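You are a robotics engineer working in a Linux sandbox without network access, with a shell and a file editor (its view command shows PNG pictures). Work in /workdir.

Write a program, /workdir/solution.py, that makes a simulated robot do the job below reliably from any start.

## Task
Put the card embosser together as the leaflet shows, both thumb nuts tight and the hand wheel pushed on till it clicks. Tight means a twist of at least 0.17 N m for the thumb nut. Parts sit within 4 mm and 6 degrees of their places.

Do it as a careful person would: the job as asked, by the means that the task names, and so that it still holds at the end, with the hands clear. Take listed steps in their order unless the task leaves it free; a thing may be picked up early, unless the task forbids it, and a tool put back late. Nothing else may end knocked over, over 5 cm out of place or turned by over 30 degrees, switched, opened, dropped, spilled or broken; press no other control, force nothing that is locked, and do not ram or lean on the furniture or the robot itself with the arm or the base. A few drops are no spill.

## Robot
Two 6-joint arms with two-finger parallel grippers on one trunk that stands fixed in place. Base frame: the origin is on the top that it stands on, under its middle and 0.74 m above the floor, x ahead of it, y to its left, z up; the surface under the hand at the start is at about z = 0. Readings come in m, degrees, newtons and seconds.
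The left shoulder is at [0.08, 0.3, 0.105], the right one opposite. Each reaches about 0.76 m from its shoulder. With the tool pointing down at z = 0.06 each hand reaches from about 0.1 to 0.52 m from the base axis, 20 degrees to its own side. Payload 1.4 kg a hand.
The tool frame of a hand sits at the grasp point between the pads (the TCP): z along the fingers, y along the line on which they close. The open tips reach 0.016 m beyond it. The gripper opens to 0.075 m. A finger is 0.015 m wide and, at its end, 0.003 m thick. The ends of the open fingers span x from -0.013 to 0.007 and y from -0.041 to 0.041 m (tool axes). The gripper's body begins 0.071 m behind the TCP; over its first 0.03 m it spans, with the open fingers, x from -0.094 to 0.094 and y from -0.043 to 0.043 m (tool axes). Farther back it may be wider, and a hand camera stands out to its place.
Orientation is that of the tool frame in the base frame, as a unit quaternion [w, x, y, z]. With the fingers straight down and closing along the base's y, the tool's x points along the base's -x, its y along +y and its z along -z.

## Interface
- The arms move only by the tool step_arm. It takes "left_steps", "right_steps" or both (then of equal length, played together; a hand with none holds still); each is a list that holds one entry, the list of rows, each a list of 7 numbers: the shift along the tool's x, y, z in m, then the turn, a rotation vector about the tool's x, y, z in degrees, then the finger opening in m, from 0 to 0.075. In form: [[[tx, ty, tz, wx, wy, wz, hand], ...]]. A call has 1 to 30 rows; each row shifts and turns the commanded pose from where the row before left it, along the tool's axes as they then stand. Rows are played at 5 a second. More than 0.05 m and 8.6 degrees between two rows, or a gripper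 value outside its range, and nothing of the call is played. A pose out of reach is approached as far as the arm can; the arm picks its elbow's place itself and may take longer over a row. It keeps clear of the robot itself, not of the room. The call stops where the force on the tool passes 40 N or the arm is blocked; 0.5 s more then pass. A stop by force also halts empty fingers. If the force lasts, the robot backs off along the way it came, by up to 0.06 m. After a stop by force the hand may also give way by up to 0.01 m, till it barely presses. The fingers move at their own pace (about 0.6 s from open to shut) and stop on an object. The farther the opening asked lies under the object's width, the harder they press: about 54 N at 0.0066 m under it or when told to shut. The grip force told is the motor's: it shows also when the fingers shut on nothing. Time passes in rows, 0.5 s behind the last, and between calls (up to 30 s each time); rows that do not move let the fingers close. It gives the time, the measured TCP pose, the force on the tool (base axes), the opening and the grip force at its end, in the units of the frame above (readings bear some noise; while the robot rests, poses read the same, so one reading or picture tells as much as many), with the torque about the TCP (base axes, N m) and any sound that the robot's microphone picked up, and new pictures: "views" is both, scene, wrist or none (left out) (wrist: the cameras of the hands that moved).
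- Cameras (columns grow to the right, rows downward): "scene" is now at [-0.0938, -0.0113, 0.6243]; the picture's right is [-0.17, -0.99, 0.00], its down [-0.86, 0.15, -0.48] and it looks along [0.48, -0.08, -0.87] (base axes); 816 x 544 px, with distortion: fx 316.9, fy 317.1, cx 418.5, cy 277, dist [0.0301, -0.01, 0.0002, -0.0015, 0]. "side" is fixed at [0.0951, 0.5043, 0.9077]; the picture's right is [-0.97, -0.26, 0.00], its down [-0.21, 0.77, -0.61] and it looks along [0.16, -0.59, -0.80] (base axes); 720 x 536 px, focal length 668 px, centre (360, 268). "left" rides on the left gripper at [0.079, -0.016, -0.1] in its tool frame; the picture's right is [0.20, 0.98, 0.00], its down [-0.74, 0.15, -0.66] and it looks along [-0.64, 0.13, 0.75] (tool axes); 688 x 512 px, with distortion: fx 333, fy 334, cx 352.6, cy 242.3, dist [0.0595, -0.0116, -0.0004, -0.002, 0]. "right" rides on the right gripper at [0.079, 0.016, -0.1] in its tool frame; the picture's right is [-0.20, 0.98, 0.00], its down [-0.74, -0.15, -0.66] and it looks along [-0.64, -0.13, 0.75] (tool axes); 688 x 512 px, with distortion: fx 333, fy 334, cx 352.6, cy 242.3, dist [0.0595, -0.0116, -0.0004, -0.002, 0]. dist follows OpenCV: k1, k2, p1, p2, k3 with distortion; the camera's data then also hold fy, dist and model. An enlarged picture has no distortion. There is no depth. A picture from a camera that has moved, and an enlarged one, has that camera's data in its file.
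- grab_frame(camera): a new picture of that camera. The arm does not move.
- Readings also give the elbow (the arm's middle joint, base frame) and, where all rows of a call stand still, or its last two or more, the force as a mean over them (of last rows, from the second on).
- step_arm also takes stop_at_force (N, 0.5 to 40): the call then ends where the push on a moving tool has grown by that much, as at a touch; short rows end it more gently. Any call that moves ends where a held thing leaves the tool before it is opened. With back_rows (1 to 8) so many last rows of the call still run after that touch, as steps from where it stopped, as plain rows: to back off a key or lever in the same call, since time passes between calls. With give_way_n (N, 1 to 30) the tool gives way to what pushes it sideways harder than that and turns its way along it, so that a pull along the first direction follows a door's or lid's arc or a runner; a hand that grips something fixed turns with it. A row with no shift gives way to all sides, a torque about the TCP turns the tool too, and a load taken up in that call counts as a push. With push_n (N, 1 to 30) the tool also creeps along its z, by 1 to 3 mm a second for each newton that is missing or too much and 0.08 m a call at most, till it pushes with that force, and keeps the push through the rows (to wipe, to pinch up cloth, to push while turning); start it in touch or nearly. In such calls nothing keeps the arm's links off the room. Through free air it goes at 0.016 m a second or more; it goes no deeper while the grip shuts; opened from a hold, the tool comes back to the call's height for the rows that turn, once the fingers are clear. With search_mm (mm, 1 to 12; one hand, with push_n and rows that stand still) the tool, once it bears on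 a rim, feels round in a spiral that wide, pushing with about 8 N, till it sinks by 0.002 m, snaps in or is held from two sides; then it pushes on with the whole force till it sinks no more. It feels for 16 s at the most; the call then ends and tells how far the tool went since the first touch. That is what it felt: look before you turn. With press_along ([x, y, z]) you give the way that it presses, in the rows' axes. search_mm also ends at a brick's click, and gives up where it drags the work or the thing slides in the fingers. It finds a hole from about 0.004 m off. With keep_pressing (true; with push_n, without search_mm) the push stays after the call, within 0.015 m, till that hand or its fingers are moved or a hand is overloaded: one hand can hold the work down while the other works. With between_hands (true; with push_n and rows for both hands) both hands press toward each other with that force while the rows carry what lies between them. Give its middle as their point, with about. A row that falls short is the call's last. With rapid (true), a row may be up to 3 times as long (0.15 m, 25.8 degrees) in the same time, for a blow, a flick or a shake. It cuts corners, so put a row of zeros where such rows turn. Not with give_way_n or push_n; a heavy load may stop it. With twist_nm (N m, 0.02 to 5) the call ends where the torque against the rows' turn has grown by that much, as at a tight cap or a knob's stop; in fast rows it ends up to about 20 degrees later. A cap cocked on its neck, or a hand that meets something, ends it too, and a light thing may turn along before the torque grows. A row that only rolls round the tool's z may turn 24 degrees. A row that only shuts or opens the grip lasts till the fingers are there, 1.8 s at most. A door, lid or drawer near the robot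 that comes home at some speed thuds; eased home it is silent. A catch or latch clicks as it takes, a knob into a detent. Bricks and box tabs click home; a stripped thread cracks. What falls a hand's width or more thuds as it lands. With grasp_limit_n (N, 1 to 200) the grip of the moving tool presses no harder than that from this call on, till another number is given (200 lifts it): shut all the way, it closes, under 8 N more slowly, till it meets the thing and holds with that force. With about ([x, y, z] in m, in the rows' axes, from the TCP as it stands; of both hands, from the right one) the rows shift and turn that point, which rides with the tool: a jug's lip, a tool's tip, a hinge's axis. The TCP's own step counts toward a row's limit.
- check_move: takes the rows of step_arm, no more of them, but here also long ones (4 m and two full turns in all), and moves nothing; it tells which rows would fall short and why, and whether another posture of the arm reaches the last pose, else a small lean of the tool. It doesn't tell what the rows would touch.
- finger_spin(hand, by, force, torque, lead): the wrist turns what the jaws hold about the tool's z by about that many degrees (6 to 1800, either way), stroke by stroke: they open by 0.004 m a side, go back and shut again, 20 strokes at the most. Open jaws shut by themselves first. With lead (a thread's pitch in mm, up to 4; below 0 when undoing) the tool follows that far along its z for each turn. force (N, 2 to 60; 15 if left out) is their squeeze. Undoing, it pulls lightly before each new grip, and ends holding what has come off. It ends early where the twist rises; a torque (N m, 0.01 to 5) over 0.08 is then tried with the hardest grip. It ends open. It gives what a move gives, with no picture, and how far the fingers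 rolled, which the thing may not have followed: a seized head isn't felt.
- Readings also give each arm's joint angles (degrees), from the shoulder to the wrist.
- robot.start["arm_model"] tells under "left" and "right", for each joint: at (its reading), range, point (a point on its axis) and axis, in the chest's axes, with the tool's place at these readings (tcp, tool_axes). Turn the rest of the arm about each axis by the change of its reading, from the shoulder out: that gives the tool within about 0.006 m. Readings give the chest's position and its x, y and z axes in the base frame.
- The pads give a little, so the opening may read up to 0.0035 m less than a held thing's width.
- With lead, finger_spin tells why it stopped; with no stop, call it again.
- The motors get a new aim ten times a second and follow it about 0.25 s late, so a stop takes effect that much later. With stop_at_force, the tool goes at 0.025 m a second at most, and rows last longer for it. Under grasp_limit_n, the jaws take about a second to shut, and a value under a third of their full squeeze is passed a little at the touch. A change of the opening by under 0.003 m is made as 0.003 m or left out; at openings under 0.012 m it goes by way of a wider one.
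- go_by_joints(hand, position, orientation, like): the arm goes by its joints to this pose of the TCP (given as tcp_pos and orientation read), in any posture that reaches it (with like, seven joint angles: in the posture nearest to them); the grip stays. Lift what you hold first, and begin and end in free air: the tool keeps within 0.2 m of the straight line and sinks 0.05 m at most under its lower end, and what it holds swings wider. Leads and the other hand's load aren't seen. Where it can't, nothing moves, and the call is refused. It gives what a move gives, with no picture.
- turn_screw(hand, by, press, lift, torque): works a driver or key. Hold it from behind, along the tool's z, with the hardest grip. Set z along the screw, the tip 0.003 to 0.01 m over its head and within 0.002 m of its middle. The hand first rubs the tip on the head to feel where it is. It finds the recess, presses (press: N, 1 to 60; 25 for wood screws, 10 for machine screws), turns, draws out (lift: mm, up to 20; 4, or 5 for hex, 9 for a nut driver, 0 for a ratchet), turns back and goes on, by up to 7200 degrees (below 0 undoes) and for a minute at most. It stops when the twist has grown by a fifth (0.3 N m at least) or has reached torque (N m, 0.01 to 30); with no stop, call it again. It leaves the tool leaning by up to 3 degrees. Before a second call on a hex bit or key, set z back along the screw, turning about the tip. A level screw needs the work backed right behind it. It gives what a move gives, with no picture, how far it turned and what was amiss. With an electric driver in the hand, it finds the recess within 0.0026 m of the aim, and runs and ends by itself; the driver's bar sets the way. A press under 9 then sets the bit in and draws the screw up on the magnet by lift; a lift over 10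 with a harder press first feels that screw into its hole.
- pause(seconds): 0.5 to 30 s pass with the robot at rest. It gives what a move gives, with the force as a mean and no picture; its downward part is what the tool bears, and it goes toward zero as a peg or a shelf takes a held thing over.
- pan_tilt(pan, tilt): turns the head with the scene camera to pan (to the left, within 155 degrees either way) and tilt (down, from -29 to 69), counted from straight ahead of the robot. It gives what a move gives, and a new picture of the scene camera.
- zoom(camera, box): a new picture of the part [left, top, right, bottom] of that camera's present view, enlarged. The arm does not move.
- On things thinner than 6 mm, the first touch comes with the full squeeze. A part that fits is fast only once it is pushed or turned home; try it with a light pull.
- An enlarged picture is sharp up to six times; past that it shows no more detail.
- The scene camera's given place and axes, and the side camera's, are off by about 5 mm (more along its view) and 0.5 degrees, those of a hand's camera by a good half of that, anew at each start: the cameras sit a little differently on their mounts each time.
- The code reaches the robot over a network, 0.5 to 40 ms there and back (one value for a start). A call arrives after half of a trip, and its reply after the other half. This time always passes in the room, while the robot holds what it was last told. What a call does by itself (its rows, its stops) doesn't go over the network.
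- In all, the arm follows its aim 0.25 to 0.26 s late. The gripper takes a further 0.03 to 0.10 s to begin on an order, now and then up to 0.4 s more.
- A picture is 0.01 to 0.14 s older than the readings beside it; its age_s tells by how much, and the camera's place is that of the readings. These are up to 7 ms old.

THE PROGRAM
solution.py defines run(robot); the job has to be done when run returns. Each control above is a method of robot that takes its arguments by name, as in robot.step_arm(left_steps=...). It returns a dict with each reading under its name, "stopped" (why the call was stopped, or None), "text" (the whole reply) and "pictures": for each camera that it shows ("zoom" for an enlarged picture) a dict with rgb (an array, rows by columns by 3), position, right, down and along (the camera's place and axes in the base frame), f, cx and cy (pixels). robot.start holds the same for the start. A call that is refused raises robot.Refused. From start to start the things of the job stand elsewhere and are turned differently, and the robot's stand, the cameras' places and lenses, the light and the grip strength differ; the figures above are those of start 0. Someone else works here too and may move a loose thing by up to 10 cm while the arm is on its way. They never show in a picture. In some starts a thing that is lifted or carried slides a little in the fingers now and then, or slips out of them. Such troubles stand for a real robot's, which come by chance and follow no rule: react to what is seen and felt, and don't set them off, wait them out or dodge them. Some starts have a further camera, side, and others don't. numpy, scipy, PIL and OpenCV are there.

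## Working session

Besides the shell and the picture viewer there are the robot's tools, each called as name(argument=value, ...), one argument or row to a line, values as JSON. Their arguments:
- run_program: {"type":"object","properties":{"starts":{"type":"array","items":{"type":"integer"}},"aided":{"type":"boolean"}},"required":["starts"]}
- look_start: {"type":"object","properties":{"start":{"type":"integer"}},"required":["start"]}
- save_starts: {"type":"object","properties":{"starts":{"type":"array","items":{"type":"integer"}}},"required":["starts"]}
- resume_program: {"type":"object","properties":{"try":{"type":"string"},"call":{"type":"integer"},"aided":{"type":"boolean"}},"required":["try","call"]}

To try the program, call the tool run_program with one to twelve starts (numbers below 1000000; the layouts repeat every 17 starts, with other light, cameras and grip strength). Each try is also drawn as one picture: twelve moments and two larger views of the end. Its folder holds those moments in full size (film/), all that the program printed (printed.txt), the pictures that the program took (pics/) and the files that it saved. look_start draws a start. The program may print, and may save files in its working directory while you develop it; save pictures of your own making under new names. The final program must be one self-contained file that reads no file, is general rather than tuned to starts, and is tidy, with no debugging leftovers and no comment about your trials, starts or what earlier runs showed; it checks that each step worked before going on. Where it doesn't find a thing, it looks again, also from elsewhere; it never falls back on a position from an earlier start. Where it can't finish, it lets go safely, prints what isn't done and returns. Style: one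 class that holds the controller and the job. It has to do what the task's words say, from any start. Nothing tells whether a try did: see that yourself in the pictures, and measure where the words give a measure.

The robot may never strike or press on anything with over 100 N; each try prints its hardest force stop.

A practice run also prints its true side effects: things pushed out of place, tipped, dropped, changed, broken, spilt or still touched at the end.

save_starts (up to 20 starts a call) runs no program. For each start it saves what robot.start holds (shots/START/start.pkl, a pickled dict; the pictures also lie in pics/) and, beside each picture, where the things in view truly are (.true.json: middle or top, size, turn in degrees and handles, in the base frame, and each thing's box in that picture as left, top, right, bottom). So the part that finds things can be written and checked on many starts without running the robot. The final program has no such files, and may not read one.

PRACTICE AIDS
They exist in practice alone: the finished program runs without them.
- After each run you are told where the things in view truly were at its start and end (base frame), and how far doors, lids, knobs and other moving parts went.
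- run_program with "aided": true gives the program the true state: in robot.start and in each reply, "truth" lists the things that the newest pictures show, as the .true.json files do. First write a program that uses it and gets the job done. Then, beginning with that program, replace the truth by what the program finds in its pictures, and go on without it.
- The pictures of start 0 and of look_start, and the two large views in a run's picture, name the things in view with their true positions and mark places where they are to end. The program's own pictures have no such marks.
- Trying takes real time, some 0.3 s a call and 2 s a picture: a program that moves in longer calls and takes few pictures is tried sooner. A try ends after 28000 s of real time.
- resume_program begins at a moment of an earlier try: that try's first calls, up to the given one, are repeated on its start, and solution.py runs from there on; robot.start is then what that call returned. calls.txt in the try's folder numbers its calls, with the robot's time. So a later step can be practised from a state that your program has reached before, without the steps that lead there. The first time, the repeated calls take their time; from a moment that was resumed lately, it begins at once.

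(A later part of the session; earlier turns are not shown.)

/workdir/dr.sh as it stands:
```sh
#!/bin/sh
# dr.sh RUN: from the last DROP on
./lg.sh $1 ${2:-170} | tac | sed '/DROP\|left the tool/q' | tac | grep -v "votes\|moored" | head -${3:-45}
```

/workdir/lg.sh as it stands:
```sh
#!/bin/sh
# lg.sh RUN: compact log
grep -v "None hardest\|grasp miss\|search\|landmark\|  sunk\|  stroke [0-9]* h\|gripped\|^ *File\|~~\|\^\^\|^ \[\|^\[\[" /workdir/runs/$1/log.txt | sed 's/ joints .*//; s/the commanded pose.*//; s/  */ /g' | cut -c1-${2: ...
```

```bash
cd /workdir && sed -n 420,770p src/c_job.py
```

```text
            raise RuntimeError("the camera can't be calibrated")
        arm.mount = moved(arm.mount, np.median(mounts, axis=0))
        start = pose(place=self.frame.pose[:3, 3] * (1, 1, 0))

        def misses(x):
            frame = moved(start, np.r_[x[6:9], 0, 0, x[9]])
            errors = [difference(frame @ eye, chain(arm, readings + x[:6])[0] @ arm.mount) for readings, eye in views]
            return np.r_[(errors / np.repeat([1.2 * MM, 0.3 * DEG], 3)).ravel(),
                         x[:6] / (np.array([1, 1, 1, 1.5, 2, 3]) * DEG), x[8] / MM]

        x = least_squares(misses, np.zeros(10), x_scale=0.01).x
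        print((misses(x)[:-7].reshape(-1,6)*np.repeat([1.2,.3],3)).round(1))#DEV
        arm.offset = x[:6]
        self.frame.pose = self.site = moved(start, np.r_[x[6:9], 0, 0, x[9]])

    def views(self, places):
        """Gives a picture of each of these places that the camera can get to."""
        self.set_fingers(0.0)
        for x, y, yaw in places:
            target = self.view_of(apply(self.site, np.array([x, y, 15]) * MM), yaw)
            if target is not None:
                self.travel(target)
                yield self.look()

    def spot(self, pic, part, any_way):
        """Looks for a part all over a picture. One that may lie any way may also be on the frame."""
        spots = np.vstack([area(0.04), apply(self.site, np.array(PERCHES) * MM)]) if any_way else area(0.04)
        found = self.search(pic, part, attitudes_of(part, any_way), spots)
        part.pose, part.votes = found and levelled(part, found.pose), 0.0
        self.check_ends(pic, part)
        return found

    def survey(self):
        """Looks over the work area, view by view, until all parts are found."""
        for pic in self.views(VIEWS):
            for part in sorted(self.parts, key=lambda part: -part.model.radius):
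                if part.pose is None:
                    self.spot(pic, part, False)
            if all(part.pose is not None for part in self.parts):
                return

    def sightings(self, part):
        """Gives the finds of a part that has gone astray: in or on its seat, if it has been carried,
        and then all over the work area, beginning where the hand is."""
        here = apply(inverse(self.site), self.tool()[:3, 3])[:2] / MM
        if part.lay is not None:
            part.pose = mouth = self.seated(part, KINDS[part.kind].entry - 5)
            yield self.inspect(part)
            part.pose = mouth
            found = self.see_lying(part, 30, 8, doubt=True)
            yield found if found and found.match > 0.75 else None
        part.pose = None
        for pic in self.views(sorted(VIEWS, key=lambda view: norm(view[:2] - here))):
            yield self.spot(pic, part, True) and self.see_lying(part, 20, 8, doubt=True)
            part.pose = None

    def look_for(self, part):
        """Finds a part that has gone astray. A doubtful find counts only if there is no better one."""
        best = Record(match=0, pose=None, votes=0.0)
        for found in self.sightings(part):
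            if found and (found.match > 0.87 or self.sits(part)):
                return
            if found and found.match > best.match:
                best = Record(match=found.match, pose=part.pose, votes=part.votes)
        part.pose, part.votes = best.pose, best.votes

    # ------------------------------------------------------------ choosing a grip

    def seated(self, part, back=0.0, twin=None):
        """The part's pose at its seat, or back mm before it."""
        twin = part.twin if twin is None else twin
        return self.frame.pose @ shift(KINDS[part.kind].way * back) @ part.seat @ twin

    @staticmethod
    def easiest(options, ease_with):
        """The easiest of some options, of which the first are preferred, as (ease, option)."""
        best = (-99.0, None)
        for index, option in enumerate(options):
            cost = min(0.1 * index, 1.2)
            if best[0] < 3.5 - cost:
                best = max(best, (ease_with(option) - cost, option), key=lambda pair: pair[0])
        return best

    def ease_at(self, part, tool, opening):
        """How easily the hand comes down on a lying part, leaning no more than keeps it in view."""
        if tool[2, 2] > -np.cos(53 * DEG):
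            return -99.0
        return self.ease([shift(0, 0, up) @ tool for up in (0, 14, 30)], opening, part)

    def ease_set_down(self, part, spot, lie, grip):
        """How easily the part is stood on a spot, in a way of lying or near enough to fall into it."""
        kind, others = KINDS[part.kind], self.standing(part) + [(self.columns, np.eye(4))]
        attitudes = [resting(part, kind.lies[lie] @ turn(grip[:3, 1], short))
                     for short in sorted({0, kind.steady[lie], -kind.steady[lie]}, key=abs)]

        def ease_with(at):
            ease = self.ease_at(part, at @ grip, kind.spread[0])
            return ease if ease > -8 and least_gap([(part.coarse, at)], others) > 0.012 else -99.0

        return self.easiest([spot @ turn(Z, yaw) @ attitude for attitude in attitudes
                             for yaw in sorted(range(-180, 180, 30), key=abs)], ease_with)

    def ease_seated(self, part, grip):
        kind = KINDS[part.kind]

        def ease_with(twin):
            tools = [self.seated(part, back, twin) @ grip for back in (kind.entry + 12, kind.short, kind.entry / 2)]
            ease = self.ease(tools, kind.spread[1], part)
            if part.kind != 'hand wheel' or ease < -20:
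                return ease
            goal, seat = readings_for(self.arm, tools[1]), self.seated(part)
            return min(ease, slack(self.arm, goal + bend(self.arm, goal, seat[:3, 3], -seat[:3, 1] * PUSH)) + 2)

        return self.easiest(kind.twins, ease_with)

    def choose_grip(self, part, at, ease_there, spare=()):
        """The grip that suits both the part lying at a pose and the place where it goes."""
        kind, best = KINDS[part.kind], Record(score=-99.0, ease=-99.0)
        for grip in [*kind.grips, *spare]:
            if best.score >= 3.5 - grip.cost:
                break
            ease, twin = self.easiest(kind.twins, lambda twin: self.ease_at(part, at @ twin @ grip.tool, grip.spread))
            if ease > -8 and ease - grip.cost > best.score:
                onward, there = ease_there(grip.tool)
                if min(ease, onward) - grip.cost > best.score:
                    best = Record(score=min(ease, onward) - grip.cost, ease=min(ease, onward), tool=grip.tool,
                                  spread=grip.spread, twin=twin, there=there)
        return best

    # ------------------------------------------------------------ taking a part

    def measure_lying(self, pic, part, at, reach):
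        """Fits a part as resting level, or as propped up if it may be and that matches far better."""
        firmness, level = belief((8, 8, 3), (1, 1, 8)), levelled(part, at)
        found = self.measure(pic, part, level, firmness, reach)
        return found if near(level, at, 1, 4) else surer(found, self.measure(pic, part, at, firmness, reach))

    def see_lying(self, part, margin, reach, doubt=False):
        """Measures a part where it should lie. In doubt, all other ways of lying are tried too."""
        pic = self.look(self.around(part, margin))
        found = self.measure_lying(pic, part, part.pose, reach)
        if doubt or not found or found.match < 0.75:
            spot = np.r_[apply(part.pose, part.model.middle)[:2], max(bottom(part, part.pose) - 0.004, 0)]
            other = self.search(pic, part, attitudes_of(part, True), [spot], 0.025)
            found = surer(found, other and self.measure_lying(pic, part, likest(part, other.pose, part.pose), 3))
            part.votes *= bool(found) and near(found.pose, part.pose, 30, 40)
        part.pose = found and found.pose
        self.check_ends(pic, part)
        return found

    def see_grip(self, pic):
        """Finds how the held part lies in the fingers now."""
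        part, tool = self.held, self.tool()
        firmness = belief((5, 1.5, 5), (3, 10, 3), tool)
        if part.gauged is not None:
            firmness = belief((3, 3, 0.02), 0.2, pic.eye)
        for swing in (0, 12, -12, 25, -25):
            at = tool @ turn(Y, swing, np.array([0, 0, 0.008])) @ part.grip
            found = self.measure(pic, part, at, firmness, 10, pic.eye[:3, 2])
            if found and found.match > 0.7:
                part.grip = inverse(tool) @ found.pose
                return found
        return None

    def holding(self, part):
        width = KINDS[part.kind].width
        return width - 0.005 < self.reply[self.arm.hand + '_opening'] < width + 0.003

    def take(self, part, plan):
        """Grips the part as planned. False if it doesn't lie where it was seen."""
        kind = KINDS[part.kind]
        part.pose = planned = part.pose @ plan.twin
        self.attempt = part.pose @ plan.tool
        self.arm.opening = plan.spread
        self.hover(self.attempt, 50)
        if not self.see_lying(part, 25, 15, doubt=part.lay is not None):
            return False
        ease = self.ease([part.pose @ plan.tool], plan.spread, part)
        if not near(part.pose, planned, 12, 6) or ease < min(plan.ease, 2) - 1.5:
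            return False
        self.glide(shift(0, 0, 30) @ part.pose @ plan.tool)
        if plan.spread < kind.spread[0]:
            self.settle()
            if not self.see_lying(part, 15, 8):
                return False
        self.glide(shift(0, 0, 3) @ part.pose @ plan.tool)
        for attempt in range(4):
            if not self.see_lying(part, 15, 8):
                self.rise(50)
                return False
            print('  grasp miss',fmt(inverse(part.pose @ plan.tool)@self.tool()))#DEV
            if not near(part.pose, planned, 20, 15):
                raise RuntimeError(f'the {part.kind} lies otherwise than it seemed')
            miss = inverse(part.pose @ plan.tool) @ self.tool()
            miss[2, 3] /= min(1 + attempt, 2.5)
            if near(miss, np.eye(4), 1.5 + 0.5 * attempt, 2 + 0.5 * attempt):
                break
            self.settle(readings_for(self.arm, part.pose @ plan.tool))
        else:
            raise RuntimeError(f"the fingers don't get to the {part.kind}")
        self.set_fingers(kind.width - 0.008)
        self.held, part.lay, part.grip = part, part.pose, inverse(self.tool()) @ part.pose
        self.arm.empty_sag = np.clip(self.arm.sag, -0.5 * DEG, 0.5 * DEG)
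        print('  gripped',self.reply['right_opening'],self.reply['right_gripper_force'])#DEV
        if not self.holding(part):
            self.let_go(plan.spread, 50)
            raise RuntimeError(f"the {part.kind} isn't between the fingers")
        return True

    def let_go(self, opening, rise):
        part = self.held
        part.pose, part.gauged, self.held = self.tool() @ part.grip, None, None
        self.arm.goal = self.readings()
        self.play([self.arm.goal])
        self.set_fingers(opening)
        self.arm.sag = self.arm.empty_sag
        self.rise(rise)

    # ------------------------------------------------------------ putting a part in

    def sunk(self, readings, millimetres):
        """The readings after the shoulder alone has lowered the tool: at the frame's
        height that is straight down, and friction holds the other joints still."""
        return readings - np.eye(6)[1] * millimetres * MM / chain(self.arm, readings)[1][2, 1]

    def see_both(self, part):
        """Measures the held part and the frame in one picture."""
        pic = self.look(self.around(part, 35) if part.kind.endswith('block') else None)
        if part.kind == 'thumb nut':
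            self.see_frame(pic)
            pic = self.look(self.around(part, 20))
        if not self.see_grip(pic):
            raise RuntimeError(f"the {part.kind} isn't to be seen in the fingers")
        if part.kind != 'thumb nut':
            self.see_frame(pic)
        return pic

    def astray(self, part, at, back):
        """How far, along the frame's axes, the part's leading points are off their way in."""
        probes = part.coarse.probes
        lead = probes @ part.twin[:3, :3].T @ KINDS[part.kind].way
        front = probes[lead < lead.min() + MM]
        off = (apply(at, front) - apply(self.seated(part, back), front)) @ self.frame.pose[:3, :3]
        return off[np.abs(off).argmax(0), range(3)]

    def advanced(self, part, readings, millimetres):
        """The readings after the held part has gone so far along its way in."""
        if part.kind != 'hand wheel':
            return self.sunk(readings, millimetres)
        step = pose(place=-self.frame.pose[:3, 1] * millimetres * MM)
        return readings_for(self.arm, step @ tool_at(self.arm, readings))

    def line_up(self, part, gap=5.0):
        """Brings the held part to rest gap mm before its way in."""
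        kind = KINDS[part.kind]
        for attempt in range(10):
            touch = readings_for(self.arm, self.seated(part, kind.entry) @ inverse(part.grip))
            goal = self.advanced(part, touch, -gap)
            if attempt == 0:
                self.follow(between(self.arm, self.arm.goal, goal, 0.008))
            self.settle(goal)
            self.see_both(part)
            height = self.before_seat(part) - kind.entry
            meeting = tool_at(self.arm, self.advanced(part, self.readings(), height)) @ part.grip
            off = self.astray(part, meeting, kind.entry)
            print('  line up',self.robot.n,'height %.1f'%height,'off',off/MM,'joints',(self.readings()-goal)/DEG,'grip',fmt(part.grip))#DEV
            if (np.abs(off) < kind.play * (1 + attempt / 10)).all():
                break
        return height

    def before_seat(self, part):
        """How many mm the held part still has to go."""
        off = (self.tool() @ part.grip - self.seated(part))[:3, 3]
        return off @ self.frame.pose[:3, :3] @ KINDS[part.kind].way / MM

    def work_to(self, target, shake=1.0):
        """Takes the tool straight to a pose, shaking the joints so that the part finds its way."""
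        start = tool_at(self.arm, self.arm.goal)
        step = difference(target, start)
        count = 2 * int(norm(step[:3]) / 0.008) + 4
        shares = np.minimum(np.arange(1, count + 5) / count, 1)
        path = np.repeat([readings_for(self.arm, moved(start, step * share)) for share in shares], 2, axis=0)
        swings = np.repeat(np.r_[[shake] * count, 0.9, 0.7, 0.5, 0] * (-1) ** np.arange(count + 4), 2)
        self.play(path, np.outer(swings, SHAKE) * friction(path))

    def work_in(self, part, back, shake=1.0):
        self.work_to(self.seated(part, back) @ inverse(part.grip), shake)

    def sink(self, millimetres, far_enough=lambda: False):
        """Lowers the tool by the shoulder alone, ever more firmly, until it is far enough down."""
        goal = self.sunk(self.arm.goal, millimetres)
        for lead in (0.1, 0.7, 1.3):
            self.play([goal] * 3, np.eye(6)[1] * (friction(goal) + lead * DEG))
            if far_enough():
                return

    def press(self, wheel, back, force):
        """Presses the held wheel along the stub, back mm before its seat. Each joint is led by
        what the force bends it, so the soft wrist keeps the wheel square."""
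        at = self.seated(wheel, back)
        goal = readings_for(self.arm, at @ inverse(wheel.grip))
        self.shake(goal, bend(self.arm, goal, at[:3, 3], -at[:3, 1] * force))

    def gauge(self, nut):
        """Sets the held nut's flat on the tip of the stud, to learn how far off the camera it is."""
        entry = KINDS[nut.kind].entry
        for _ in range(3):
            self.glide(self.seated(nut, entry + 6) @ inverse(nut.grip) @ shift(0, 7, 0))
            self.settle()
            self.sink(11)
            eye = self.see_both(nut).eye[:3, 3]
            at = self.tool() @ nut.grip
            sight, rise = apply(at, nut.model.middle) - eye, entry - self.before_seat(nut)
            at = pose(place=sight / sight[2] * rise * MM) @ at
            aside = norm((inverse(self.seated(nut)) @ at)[:2, 3]) / MM
            print('  gauge %.1f aside %.1f'%(-rise,aside))#DEV
            if 4.5 < aside < 11 and abs(rise) < 6:
                nut.gauged = nut.grip = inverse(self.tool()) @ at
            self.rise(12)
            if nut.gauged is not None:
                return
        raise RuntimeError("the thumb nut doesn't meet its stud")

    def enter(self, part):
        """Lines the held part up and starts it on its way in. False if it stays out."""
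        kind = KINDS[part.kind]
        if part.kind == 'thumb nut':
            part.gauged = None
            self.gauge(part)
        if part.kind == 'hand wheel':
            self.line_up(part, 3)
            self.press(part, kind.entry - 2, 1.2)
        else:
            self.sink(self.line_up(part, 5) + 7, lambda: self.before_seat(part) < kind.entry - 4)
            for shake in (1.2, 1.7):
                if self.before_seat(part) > kind.entry - 4:
                    self.work_in(part, kind.entry - 10, shake)
                    print('  shaken',shake,'in %.1f'%(kind.entry-self.before_seat(part)))#DEV
        self.see_both(part)
        print('  seen in %.1f'%(kind.entry-self.before_seat(part)))#DEV
        return self.before_seat(part) < kind.entry - 3.3

    def lower_in(self, part):
        """Works the entered part down. False unless it gets far enough to be let go."""
        kind = KINDS[part.kind]
        self.work_in(part, kind.short or -4)
        print('  down %.1f'%self.before_seat(part),self.reply['right_contact_force'])#DEV
        pic = self.look()
        self.see_frame(pic)
        self.see_grip(pic)
        print('  seen down %.1f'%self.before_seat(part))#DEV
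```

```bash
cd /workdir && sed -n 770,1091p src/c_job.py; cat src/z_dev.py; cat dev/x61.py
```

```text
        print('  seen down %.1f'%self.before_seat(part))#DEV
        return self.before_seat(part) < kind.entry - max(3.3, kind.entry / 2 - 2.5)

    def push_home(self, wheel):
        """Pushes the wheel on, ever harder, until it clicks, and lets go of it."""
        self.clicked = False
        for force in (3, 3, 12, 17, 21, 25, PUSH):
            self.press(wheel, max(self.before_seat(wheel) - 2, 1), force)
            print('  push',force,'%.1f'%self.before_seat(wheel),self.reply['right_contact_force'])#DEV
            if self.clicked or self.arm.adrift:
                break
            self.see_frame(self.look())
        self.press(wheel, self.before_seat(wheel), 0)
        self.let_go(KINDS[wheel.kind].spread[1], 70)

    def draw_out(self, part):
        self.moor()
        self.glide(self.seated(part, KINDS[part.kind].entry + 8) @ inverse(part.grip))

    def insert(self, part):
        """Takes the held part to its seat and lets go of it there."""
        kind = KINDS[part.kind]
        self.rise(30)
        self.attempt = self.seated(part, kind.entry + 12) @ inverse(part.grip)
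        self.hover(self.seated(part, kind.entry + kind.hover) @ inverse(part.grip))
        self.settle()
        self.see_both(part)
        if part.kind == 'thumb nut':
            self.see_stud(part)
        for _ in range(5):
            if self.enter(part):
                if part.kind == 'hand wheel':
                    return self.push_home(part)
                if self.lower_in(part):
                    return self.let_go(kind.spread[1], kind.entry + 25)
            self.draw_out(part)
        raise RuntimeError(f"the {part.kind} won't go in")

    def on_its_way(self, part, at):
        """How many mm a part at this pose has to go, or None if it isn't on its way in."""
        kind = KINDS[part.kind]
        off = apply(inverse(self.frame.pose), at[:3, 3]) - part.seat[:3, 3]
        along = off @ kind.way
        if norm(off - along * kind.way) < 0.003 and -0.003 < along < (kind.entry - 2) * MM:
            return along / MM
        return None

    def inspect(self, part):
        """Finds where a part has got to that was let go in the frame, from up to three sides."""
        left, best, back = part.pose, None, 6 if part.kind == 'thumb nut' else 0
        for yaw in (None, -20, 60):
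            part.pose = left
            if yaw is not None:
                self.arm.opening = OPEN
                self.travel(self.view_of(left[:3, 3], yaw))
            pic = self.look(self.around(part, 50))
            self.see_frame(pic)
            for at in (self.seated(part, back), left):
                found = self.measure(pic, part, at, belief(3, 3), 5)
                print('  placed',self.robot.n,found and ('%.2f %.2f'%(found.match,found.share),fmt(inverse(self.seated(part))@found.pose)))#DEV
                found = found if found and found.match > 0.7 else None
                if found and found.match > 0.76 and near(found.pose, self.seated(part, back), 3, 4):
                    part.pose = found.pose
                    self.check_ends(pic, part)
                    return found
                best = max(filter(None, (best, found)), key=lambda option: option.match, default=None)
        part.pose = best and best.pose
        return best

    def sits(self, part):
        return (part.pose is not None and near(part.pose, self.seated(part), 3, 4)
                and (self.clicked or part.kind != 'hand wheel'))

    def stroke_for(self, nut):
        """The tool's poses, from the seated nut, through the widest clockwise stroke."""
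        x, y, _ = apply(inverse(self.frame.pose), self.arm.points[0]) - nut.seat[:3, 3]
        outward = np.arctan2(-y, -x) / DEG
        for half in (60, 45, 30, 20):
            for tilt in (10, 15, 20, 25):
                tools = [self.frame.pose @ nut.seat @ grasp(outward + yaw, tilt, (0, 0, 9.5), 3.5)
                         for yaw in np.arange(half, -half - 1, -5)]
                if self.ease([shift(0, 0, 7) @ tool for tool in tools[::2]], KINDS[nut.kind].spread[1], nut) > 1:
                    print('  stroke',half,tilt)#DEV
                    return [inverse(self.frame.pose @ nut.seat) @ tool for tool in tools]
        raise RuntimeError("the thumb nut can't be turned")

    def height_of(self, nut, guess):
        """Measures how many mm the nut stands above its seat. None if it isn't on its stud."""
        pic = self.look(self.around(nut, 45))
        self.see_frame(pic)
        found = self.measure(pic, nut, self.seated(nut, guess), belief((0.3, 0.3, 3), 0.5), 3)
        return found and (inverse(self.seated(nut)) @ found.pose)[2, 3] / MM

    def twist(self, nut, path, force):
        """Grips the nut and turns it through a stroke, bearing down on it with a force.
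        Gives the degrees turned and whether the torque has ended the stroke."""
        spread = KINDS[nut.kind].spread[1]
        self.set_fingers(0.0, 32)
        if not self.holding(nut):
            self.set_fingers(spread)
            nut.pose = None
            raise RuntimeError("the thumb nut isn't on its stud")
        start = self.tool()
        leads = [bend(self.arm, readings, nut.pose[:3, 3], -Z * force) for readings in path[1:-2]]
        stopped = not self.follow(path[1:], np.vstack([leads, np.zeros((2, 6))]), twist_nm=0.25)
        turned = -difference(self.tool(), start)[5] / DEG
        if force: print('  twisted',(start-tool_at(self.arm,path[0]))[:3,3]/MM,(self.tool()-tool_at(self.arm,path[-1]))[:3,3]/MM,self.reply['right_opening'])#DEV
        if stopped: print('  stopped after %.0f'%turned,self.reply['right_moment'])#DEV
        self.set_fingers(spread)
        self.moor()
        return turned, stopped

    def tighten(self, nut, height):
        """Turns the nut down its stud, stroke by stroke, until it twice withstands the torque."""
        stroke, firm = self.stroke_for(nut), 0

        def path():
            return [readings_for(self.arm, self.seated(nut, height, np.eye(4)) @ tool) for tool in stroke]

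        self.arm.opening = KINDS[nut.kind].spread[1]
        self.hover(tool_at(self.arm, path()[0]), 25)
        self.see_frame(self.look())
        self.follow(between(self.arm, self.arm.goal, path()[0], 0.008))
        for count in range(70):
            self.settle(path()[0])
            if count % 4 == 0:
                seen = self.height_of(nut, height)
                print('  stroke',count,'height %.1f'%height,seen)#DEV
                height = height if seen is None else seen
            turned, stopped = self.twist(nut, path(), 5 if count < 3 or height > 5.5 else 0)
            firm = (firm + 1 if turned < 25 else 1) if stopped else 0
            height = max(height - turned / 360, 0)
            nut.pose = self.seated(nut, height)
            if firm == 2:
                break
            self.follow(path()[:round(turned / 5)][::-2] + path()[:1])
        seen = self.height_of(nut, 0)
        print('  final',seen)#DEV
        self.rise(30)
        nut.pose = None if seen is None else self.seated(nut, seen)
        if firm < 2:
            raise RuntimeError("the thumb nut doesn't get tight")

    def staging_for(self, part):
        """The best way to stand the part on the bare table: upright, to be gripped anew as its
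        seat needs, or else as near to upright as one move gets it."""
        kind, best = KINDS[part.kind], Record(ease=-99.0)
        now = np.argmax([max(lie[2] @ (part.pose @ twin)[2] for twin in kind.twins) for lie in kind.lies])
        for lie, (x, y) in product(range(now + 1), SPOTS):
            if best.ease > (0 if (x, y) == SPOTS[0] else 1.5):
                break
            spot = self.site @ shift(x, y, 0)
            plan = self.choose_grip(part, part.pose, lambda grip: self.ease_set_down(part, spot, lie, grip), kind.spare)
            if plan.ease > best.ease and now == 0:
                plan.ease = min(plan.ease, self.seating_for(part, part, plan.there).ease)
            best = max(best, plan, key=lambda option: option.ease)
        return best

    def seating_for(self, part, lying, at):
        """The best grip that takes a thing, lying at a pose, to the part's seat."""
        return self.choose_grip(lying, at, lambda grip: self.ease_seated(part, grip))

    def put_down(self, part, spot):
        """Stands the held part on a spot. If it has slid too far for that, it is set down as it hangs."""
        self.rise(30)
        planned = spot @ inverse(part.grip)
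        self.hover(planned, 25)
        self.see_grip(self.look(self.around(part, 25)))
        if slack(self.arm, readings_for(self.arm, spot @ inverse(part.grip))) < -1:
            spot = shift(0, 0, (bottom(part, spot) - bottom(part, planned @ part.grip)) / MM) @ planned @ part.grip
        self.glide(shift(0, 0, 6) @ spot @ inverse(part.grip))
        self.settle()
        self.sink(8)
        self.let_go(KINDS[part.kind].spread[0], 40)
        self.see_lying(part, 25, 15, doubt=True)

    def plan_for(self, part):
        """The best grip for a part, for which a like part that lies better may stand in."""
        options = [(self.seating_for(part, other, other.pose), other) for other in self.parts
                   if other.kind == part.kind and other.fitted is None and other.pose is not None]
        plan, other = max(options, key=lambda option: option[0].score)
        part.pose, other.pose = other.pose, part.pose
        return plan

    def bring(self, part):
        """Moves a part from where it lies into the frame, or else to where it is easier to grip."""
        plan = self.plan_for(part)
        print('  plan',part.kind,'ease %.1f'%plan.ease,plan.ease>-99 and fmt(plan.tool@turn(Y,180)),fmt(part.pose))#DEV
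        staging = self.staging_for(part) if plan.ease < 1 else plan
        if staging is not plan: print('  stage','%.1f'%staging.ease,staging.ease>-99 and (fmt(part.pose@staging.twin@staging.tool@turn(Y,180)),fmt(staging.there),fmt(staging.there@staging.tool@turn(Y,180))))#DEV
        if staging.ease > max(plan.ease + 1, LEAST_EASE):
            if self.take(part, staging):
                self.put_down(part, staging.there)
        elif plan.ease < LEAST_EASE:
            part.pose = None
            raise RuntimeError(f'the {part.kind} is out of reach')
        elif self.take(part, plan):
            part.twin = plan.there
            self.insert(part)
            self.inspect(part)

    def push_again(self, wheel):
        """Grips the wheel where it is, on its stub, and pushes it on."""
        plan = self.seating_for(wheel, wheel, wheel.pose)
        if plan.ease < LEAST_EASE:
            raise RuntimeError('the hand wheel is out of reach')
        wheel.pose, wheel.twin = self.seated(wheel, self.on_its_way(wheel, wheel.pose), np.eye(4)), plan.there
        plan.twin = wheel.twin
        if self.take(wheel, plan):
            self.push_home(wheel)
            self.inspect(wheel)

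    def fit_part(self, part):
        """One go at fitting a part, from wherever it lies."""
        def started(kind):
            return part.kind == kind and part.pose is not None and self.on_its_way(part, part.pose) is not None

        if part.pose is None:
            self.look_for(part)
            if self.sits(part) and part.kind != 'thumb nut':
                return self.note_fitted(part)
        if part.pose is None:
            raise RuntimeError(f"the {part.kind} isn't to be found")
        if started('hand wheel'):
            self.push_again(part)
        elif not started('thumb nut'):
            self.bring(part)
        if started('thumb nut'):
            self.tighten(part, self.on_its_way(part, part.pose))
        if self.sits(part):
            self.note_fitted(part)

    def note_fitted(self, part):
        part.fitted, part.pose = inverse(self.frame.pose) @ self.seated(part), self.seated(part)
        if part.kind in LANDMARKS + ('thumb nut',):
            self.take_landmark(part if part.kind in LANDMARKS else self.parts[7])

    def free_hand(self):
        """Frees the hand after trouble. A part that it still holds goes back to where it lay."""
        part = self.held
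        self.moor()
        if part is None:
            self.rise(40)
        elif not self.holding(part):
            self.let_go(self.arm.opening, 40)
            part.pose = None
        elif self.on_its_way(part, self.tool() @ part.grip) is None:
            self.put_down(part, part.lay)
        elif part.kind == 'hand wheel':
            self.let_go(KINDS[part.kind].spread[1], 70)
        else:
            self.draw_out(part)
            self.put_down(part, part.lay)

    def set_down_here(self):
        """Lowers a held part straight down onto whatever is under it, and lets go."""
        if self.held:
            self.moor()
            tool, opening, path = tool_at(self.arm, self.arm.goal), self.arm.opening, [self.arm.goal]
            for height in np.arange(tool[2, 3], 0, -0.003):
                readings = raised(self.arm, tool, height)
                if readings is None or min(self.lowest(readings) - 0.002, self.clearance(readings, opening)) < 0:
                    break
                path.append(readings)
            self.follow(path)
            self.let_go(KINDS[self.held.kind].spread[1], 40)

    def withdraw(self):
        """Takes the empty hand up and away from the embosser."""
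        if self.site is not None:
            self.view_frame()
        self.rise(90)

    def manages(self, step, *arguments):
        """Does a step. False if it has run into trouble."""
        try:
            step(*arguments)
        except Exception as trouble:
            if type(trouble) not in (LookupError,RuntimeError,self.robot.Refused): print('Trouble EXC',traceback.format_exc()[-1200:])#DEV
            print(f'Trouble: {trouble}.')
            if self.attempt is not None and not isinstance(trouble, LookupError):
                self.mishaps.append(self.attempt)
            return False
        finally:
            self.attempt = None
        return True

    def recover(self, part):
        """Empties the hand after a failed go, and has the part looked for anew unless it's in the frame."""
        if not self.manages(self.free_hand) and not self.manages(self.free_hand):
            self.set_down_here()
        if part.pose is not None and self.on_its_way(part, part.pose) is None:
            part.pose = None

    def prepare(self):
        if self.site is not None: return#DEV
        self.park_left_arm()
        self.find_frame()
        self.calibrate()
        self.survey()

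    def assemble(self):
        self.prepare()
        for part in self.parts:
            for _ in range(GOES):
                if part.fitted is None:
                    self.mark(part.kind)#DEV
                    if not self.manages(self.fit_part, part):
                        self.recover(part)
            if part.fitted is None:
                raise RuntimeError(f"the {part.kind} can't be fitted")

    def run(self):
        if not self.manages(self.assemble):
            self.manages(self.set_down_here)
        self.manages(self.withdraw)
        left = [part.kind for part in self.parts if part.fitted is None]
        print(f"Not fitted: {', '.join(left)}." if left else 'The embosser is together.')


def run(robot):
    Assembly(robot).run()


# ================= development harness =================
import pickle,time,os,traceback
import builtins
LOG=[]
def print(*a):
    LOG.append(' '.join(map(str,a)))
    if LIVE:
        with open('log.txt','a') as f: f.write(LOG[-1]+'\n')
LIVE=False
np.set_printoptions(precision=2,suppress=True,linewidth=200)
def fmt(T): return '%s %s'%((T[:3,3]/MM).round(1),(rotation_vector(T)/DEG).round(1))
class Proxy:
    def __init__(s,r,n=0): s.r=r;s.start=r.start;s.n=n;s.Refused=r.Refused;s.t=0
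    def __getattr__(s,k):
        def f(**kw):
            s.n+=1;r=getattr(s.r,k)(**kw);s.t=r.get('t',s.t)
            lines=[l for l in r['text'].split('\n') if not l.startswith(('hardest press','stops so far','left_','right_','t:','chest','head','right joints','left joints'))]
            if (r.get('stopped') or [l for l in lines if l.strip() and k!='zoom']): print('  !',s.n,k,r.get('stopped'),' | '.join(lines)[:400])
            if k=='zoom': s.shot=r['pictures']['zoom']
            if 'truth' in r: s.truth=r['truth']
            return r
        return f
class Dev(Assembly):
    def look(s,*a,**k):
        pic=super().look(*a,**k);pic.n=s.robot.n;pic.items=[];s.flush();s.pic=pic;pic.rgb=s.robot.shot['rgb'];pic.blk=s.carried(s.tool(),s.reply[s.arm.hand+'_opening'])[:1]
        pic.state=pickle.dumps(s.state(True));pic.shot=s.robot.shot
        return pic
    def flush(s):
        pic=getattr(s,'pic',None)
        if pic is None: return
        im=pic.rgb[:,:,::-1].copy()
        for sh,T,ok,blk in pic.items:
            k,_=visible(pic,sh,T,blk)
            for u,v in project(pic,apply(T,sh.points[k])): cv2.circle(im,(int(u*16),int(v*16)),7,(0,255,0) if ok else (0,0,255),-1,cv2.LINE_AA,4)
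        cv2.imwrite('o%03d.jpg'%pic.n,im,[1,92]);s.pic=None
        pickle.dump((cv2.imencode('.png',pic.rgb)[1],{k:v for k,v in pic.shot.items() if k!='rgb'},pic.state),open('p%03d.pkl'%pic.n,'wb'))
    def measure(s,pic,item,at,*a,**k):
        f=super().measure(pic,item,at,*a,**k)
        if not getattr(s,'quiet',0):
            pic.items.append((item.model,f.pose if f else at,bool(f),s.blockers(item)))
            if VERBOSE or not f: print('   see',pic.n,item.kind,'NONE' if not f else 'match %.2f colour %.2f share %.2f  moved %s %s'%(f.match,f.colour,f.share,((apply(f.pose,item.model.middle)-apply(at,item.model.middle))/MM).round(1),(difference(f.pose,at)[3:]/DEG).round(1)))
        return f
    def search(s,pic,item,*a,**k):
        t=time.time();s.quiet=1;f=super().search(pic,item,*a,**k);s.quiet=0
        if f: pic.items.append((item.model,f.pose,True,s.blockers(item)))
        print('   search',pic.n,item.kind,'%.1fs'%(time.time()-t),f and 'match %.2f colour %.2f share %.2f %s'%(f.match,f.colour,f.share,fmt(f.pose)))
        return f
    def calibrate(s):
        m=s.arm.mount.copy();super().calibrate();print('offset',s.arm.offset/DEG,'mount',fmt(inverse(m)@s.arm.mount),'frame',fmt(s.frame.pose))
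    def state(s,light=True):
        strip=lambda p:{k:v for k,v in vars(p).items() if k not in('model','coarse')}
        d={k:v for k,v in vars(s).items() if k not in('robot','built','frame','parts','room','columns','bulges','hands','held','pic','reply')}
        return dict(d=d,frame=strip(s.frame),parts=[strip(p) for p in s.parts],held=[i for i,p in enumerate(s.parts) if p is s.held],n=s.robot.n,reply={k:v for k,v in s.reply.items() if k not in('pictures','truth')})
    def mark(s,name):
        pickle.dump(s.state(),open('s%03d.pkl'%s.robot.n,'wb'));print('== call',s.robot.n,'t %.0f'%s.robot.t,'real %.0f'%(time.time()-T00),name)
    def restore(s,S):
        vars(s).update(S['d']);s.mishaps=s.mishaps if isinstance(s.mishaps,list) else [];vars(s.frame).update(S['frame']);s.reply=S['reply']
        for p,d in zip(s.parts,S['parts']): vars(p).update(d)
        s.held=s.parts[S['held'][0]] if S['held'] else None
        s.built=thing('frame',frame_pieces()+[placed(q,o.fitted) for o in s.parts if o.kind in LANDMARKS and o.fitted is not None for q in part_pieces(o.kind)])
def revive(S,robot=None):
    start=pickle.load(open('/workdir/shots/1/start.pkl','rb'))
    job=Dev(Record(start=start,n=S['n'],t=0));job.restore(S)
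    if robot: job.robot=Proxy(robot,S['n'])
    return job
VERBOSE=0;RESUME=None;T00=time.time()
def run(robot):
    global T00,LIVE;T00=time.time();LIVE=True
    job=revive(pickle.load(open(RESUME,'rb')),robot) if RESUME else Dev(Proxy(robot))
    try: main(job)
    except Exception as e: print(traceback.format_exc()[-1500:]);builtins.print('EXC',repr(e))
    job.flush();job.mark('end');builtins.print(LOG[-1],'unfitted',[p.kind for p in job.parts if p.fitted is None][:2])
def main(job): job.run()
def peek(job,point,name,cam='scene',half=60):
    r=job.robot.r;job.robot.n+=2
    d=r.grab_frame(camera=cam)['pictures'][cam]
    loc=np.array([d['right'],d['down'],d['along']])@(point-d['position']);u,v=loc[:2]/loc[2]*d['f']+(d['cx'],d['cy'])
    z=r.zoom(camera=cam,box=[int(u-half),int(v-half*.7),int(u+half),int(v+half*.7)])['pictures']['zoom']
    cv2.imwrite(name+'.jpg',z['rgb'][:,:,::-1]);pickle.dump(z,open(name+'.pkl','wb'))
class Dropper(Dev):
    fuse=None;drops=0
    def take(s,part,plan):
        ok=super().take(part,plan);s.fuse=None
        if ok and s.drops<3 and RNG.random()<CHANCE.get(part.kind,0) and s.on_its_way(part,part.pose) is None: s.fuse=int(RNG.integers(3,20))
        return ok
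    def let_go(s,*a): s.fuse=None;return super().let_go(*a)
    def play(s,path,extra=0.0,**options):
        if s.held and s.fuse is not None and not options:
            if s.fuse<len(path):
                n=s.fuse;s.fuse=None;ex=np.broadcast_to(extra,(len(path),6));m=min(n+3,len(path))
                if n: super().play(path[:n],ex[:n])
                part=s.held;s.held=None;op=s.arm.opening;s.arm.opening=min(op+0.014,OPEN)
                print('  DROP',s.robot.n,part.kind,fmt(inverse(s.site)@s.tool()@part.grip));s.drops+=1
                super().play(path[n:m],ex[n:m]);s.set_fingers(op);s.held=part
                raise LookupError('dropped on purpose')
            s.fuse-=len(path)
        return super().play(path,extra,**options)
CHANCE={'feed table':0.08,'rubber roller':0.08,'fluted roller':0.08,'bridge plate':0.1,'bearing block':0.3,'pressure block':0.3,'thumb nut':0.3,'hand wheel':0.4}
def main(job):
    global RNG
    RNG=np.random.default_rng(int(job.robot.start['pictures']['right']['rgb'].sum()));job.__class__=Dropper;job.run()
```

```bash
cd /workdir && ./dr.sh 053_start173 200 70; echo ------; ./lg.sh 053_start177 170 | grep -n -i "wheel" | tail -30; ls runs/053_start177 | head -30; ls runs/053_start177/film
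```

```text
 DROP 110 bearing block [ -43.2 -175.4 143.6] [-0.2 0.7 7.8]
 ! 111 step_arm None heard: thud
Trouble: dropped on purpose.
== call 115 t 263 real 299 bearing block
 see 116 bearing block NONE
 placed 116 None
 see 116 bearing block NONE
 placed 116 None
 see 118 bearing block NONE
 placed 118 None
 see 118 bearing block NONE
 placed 118 None
 see 120 bearing block NONE
 placed 120 None
 see 120 bearing block NONE
 placed 120 None
 see 121 bearing block NONE
 see 141 bearing block NONE
Trouble: the bearing block isn't to be found.
== call 146 t 358 real 479 bearing block
 see 147 bearing block NONE
 placed 147 None
 see 147 bearing block NONE
 placed 147 None
 see 149 bearing block NONE
 placed 149 None
 see 149 bearing block NONE
 placed 149 None
 see 151 bearing block NONE
 placed 151 None
 see 151 bearing block NONE
 placed 151 None
 see 152 bearing block NONE
 see 158 bearing block NONE
 see 163 bearing block NONE
Trouble: the bearing block isn't to be found.
== call 178 t 457 real 643 bearing block
 see 179 frame NONE
 see 179 bearing block NONE
 placed 179 None
 see 179 bearing block NONE
 placed 179 None
 see 181 bearing block NONE
 placed 181 None
 see 181 bearing block NONE
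 placed 181 None
 see 183 bearing block NONE
 placed 183 None
 see 183 bearing block NONE
 placed 183 None
 see 184 bearing block NONE
 see 204 bearing block NONE
Trouble: the bearing block isn't to be found.
== call 209 t 556 real 799 bearing block
 see 210 bearing block NONE
 placed 210 None
 see 210 bearing block NONE
 placed 210 None
 see 212 bearing block NONE
 placed 212 None
 see 212 bearing block NONE
 placed 212 None
 see 214 bearing block NONE
 placed 214 None
 see 214 bearing block NONE
 placed 214 None
 see 215 bearing block NONE
 see 221 bearing block NONE
 plan bearing block ease -99.0 False [ 249.9 -381.8 16.7] [ 109.3 -16.2 -109.7]
 stage 1.3 ('[ 240.3 -381.9 31.2] [ -5.6 -2.9 -81.2]', '[ 224.8 -111.7 10.9] [-23.2 87.8 23.2]', '[ 235.9 -111. 24.3] [ 10.5 18.1 -59.7]')
------
155:== call 585 t 1575 real 1080 hand wheel
156: plan hand wheel ease 2.8 [0. 1.3 7.6] [-7.9 7.9 89.8] [ 359.5 -377.1 30.1] [ 0. -0. 11.1]
160: DROP 595 hand wheel [ -22.9 -313.6 55.6] [-1.1 -0.3 10. ]
162:== call 600 t 1604 real 1097 hand wheel
164: see 601 hand wheel NONE
166: see 601 hand wheel NONE
168: see 603 hand wheel NONE
170: see 603 hand wheel NONE
172: see 605 hand wheel NONE
174: see 605 hand wheel NONE
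176: see 606 hand wheel NONE
179: plan hand wheel ease -99.0 False [ 374.9 -424.1 13.4] [97.7 13.1 12. ]
185:== call 631 t 1673 real 1166 hand wheel
186: plan hand wheel ease 2.8 [0. 1.3 7.6] [-7.9 7.9 89.8] [ 233.9 -111.9 30.5] [-0.8 2.1 30.4]
calls.txt
film
film.png
log.txt
o004.jpg
o006.jpg
o008.jpg
o010.jpg
o012.jpg
o014.jpg
o017.jpg
o019.jpg
o021.jpg
o024.jpg
o026.jpg
o031.jpg
o034.jpg
o036.jpg
o038.jpg
o042.jpg
o044.jpg
o046.jpg
o049.jpg
o051.jpg
o056.jpg
o059.jpg
o062.jpg
o065.jpg
o069.jpg
o071.jpg
00_0s.png
01_57s.png
02_124s.png
03_179s.png
04_267s.png
05_432s.png
06_600s.png
07_926s.png
08_1083s.png
09_1276s.png
10_1575s.png
11_1783s.png
```

```bash
cd /workdir && ./lg.sh 053_start177 200 | sed -n '176,230p'; ./lg.sh 053_start173 220 | tail -60 | grep -v "NONE\|placed.*None"
```

```text
 see 606 hand wheel NONE
 votes 0.21
 votes 0.68
 plan hand wheel ease -99.0 False [ 374.9 -424.1 13.4] [97.7 13.1 12. ]
 stage 2.8 ('[ 372.3 -415.3 22.1] [-29.8 -40.1 -70.1]', '[240.8 -98.2 25.5] [ 0. 0. 30.2]', '[237.1 -92. 35.9] [-36.5 21. 115.8]')
 votes 0.74
 votes 0.74
 votes 0.74
 votes 0.74
== call 631 t 1673 real 1166 hand wheel
 plan hand wheel ease 2.8 [0. 1.3 7.6] [-7.9 7.9 89.8] [ 233.9 -111.9 30.5] [-0.8 2.1 30.4]
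 votes 0.79
 votes 0.96
 votes 1.23
 line up 646 height 2.9 off [ 0.09 0.08 -2.07]
 line up 648 height 2.1 off [ 0.18 0.11 -1.02]
 seen in 6.9
 push 3 0.7 [0.3, 2.9, -2.3]
 push 3 0.3 [-0.2, 2.5, -1.5]
 push 12 -2.0 [-0.9, 9.2, -3.2]
 push 17 -0.7 [0.2, 16.8, -1.7]
 ! 660 step_arm None heard: snap
 push 21 -1.3 [0.1, 19.8, -2.2]
 placed 666 ('0.91 0.38', '[-0.5 0.3 0.2] [0.2 0. 0.3]')
 votes 1.23
The embosser is together.
== call 668 t 1783 real 1257 end
Trouble: the bearing block isn't to be found.
== call 431 t 1289 real 1687 bearing block
Trouble: the bearing block isn't to be found.
== call 462 t 1388 real 1766 bearing block
Trouble: the bearing block isn't to be found.
== call 494 t 1481 real 1843 bearing block
 plan bearing block ease -99.0 False [ 336.7 -247.2 20.6] [ 83.2 -92.1 -60. ]
 stage -3.3 ('[ 321.7 -246.9 29.4] [-15.8 -22.3 83.3]', '[238.5 -98.2 9.6] [ 87.7 -23.8 -23.8]', '[ 234.5 -107.4 23.8] [ 6.5 -1.8 149.5]')
Trouble: the bearing block is out of reach.
Trouble: the bearing block can't be fitted.
Not fitted: bearing block, fluted roller, pressure block, pressure block, bridge plate, thumb nut, thumb nut, hand wheel.
== call 528 t 1612 real 1964 end
```

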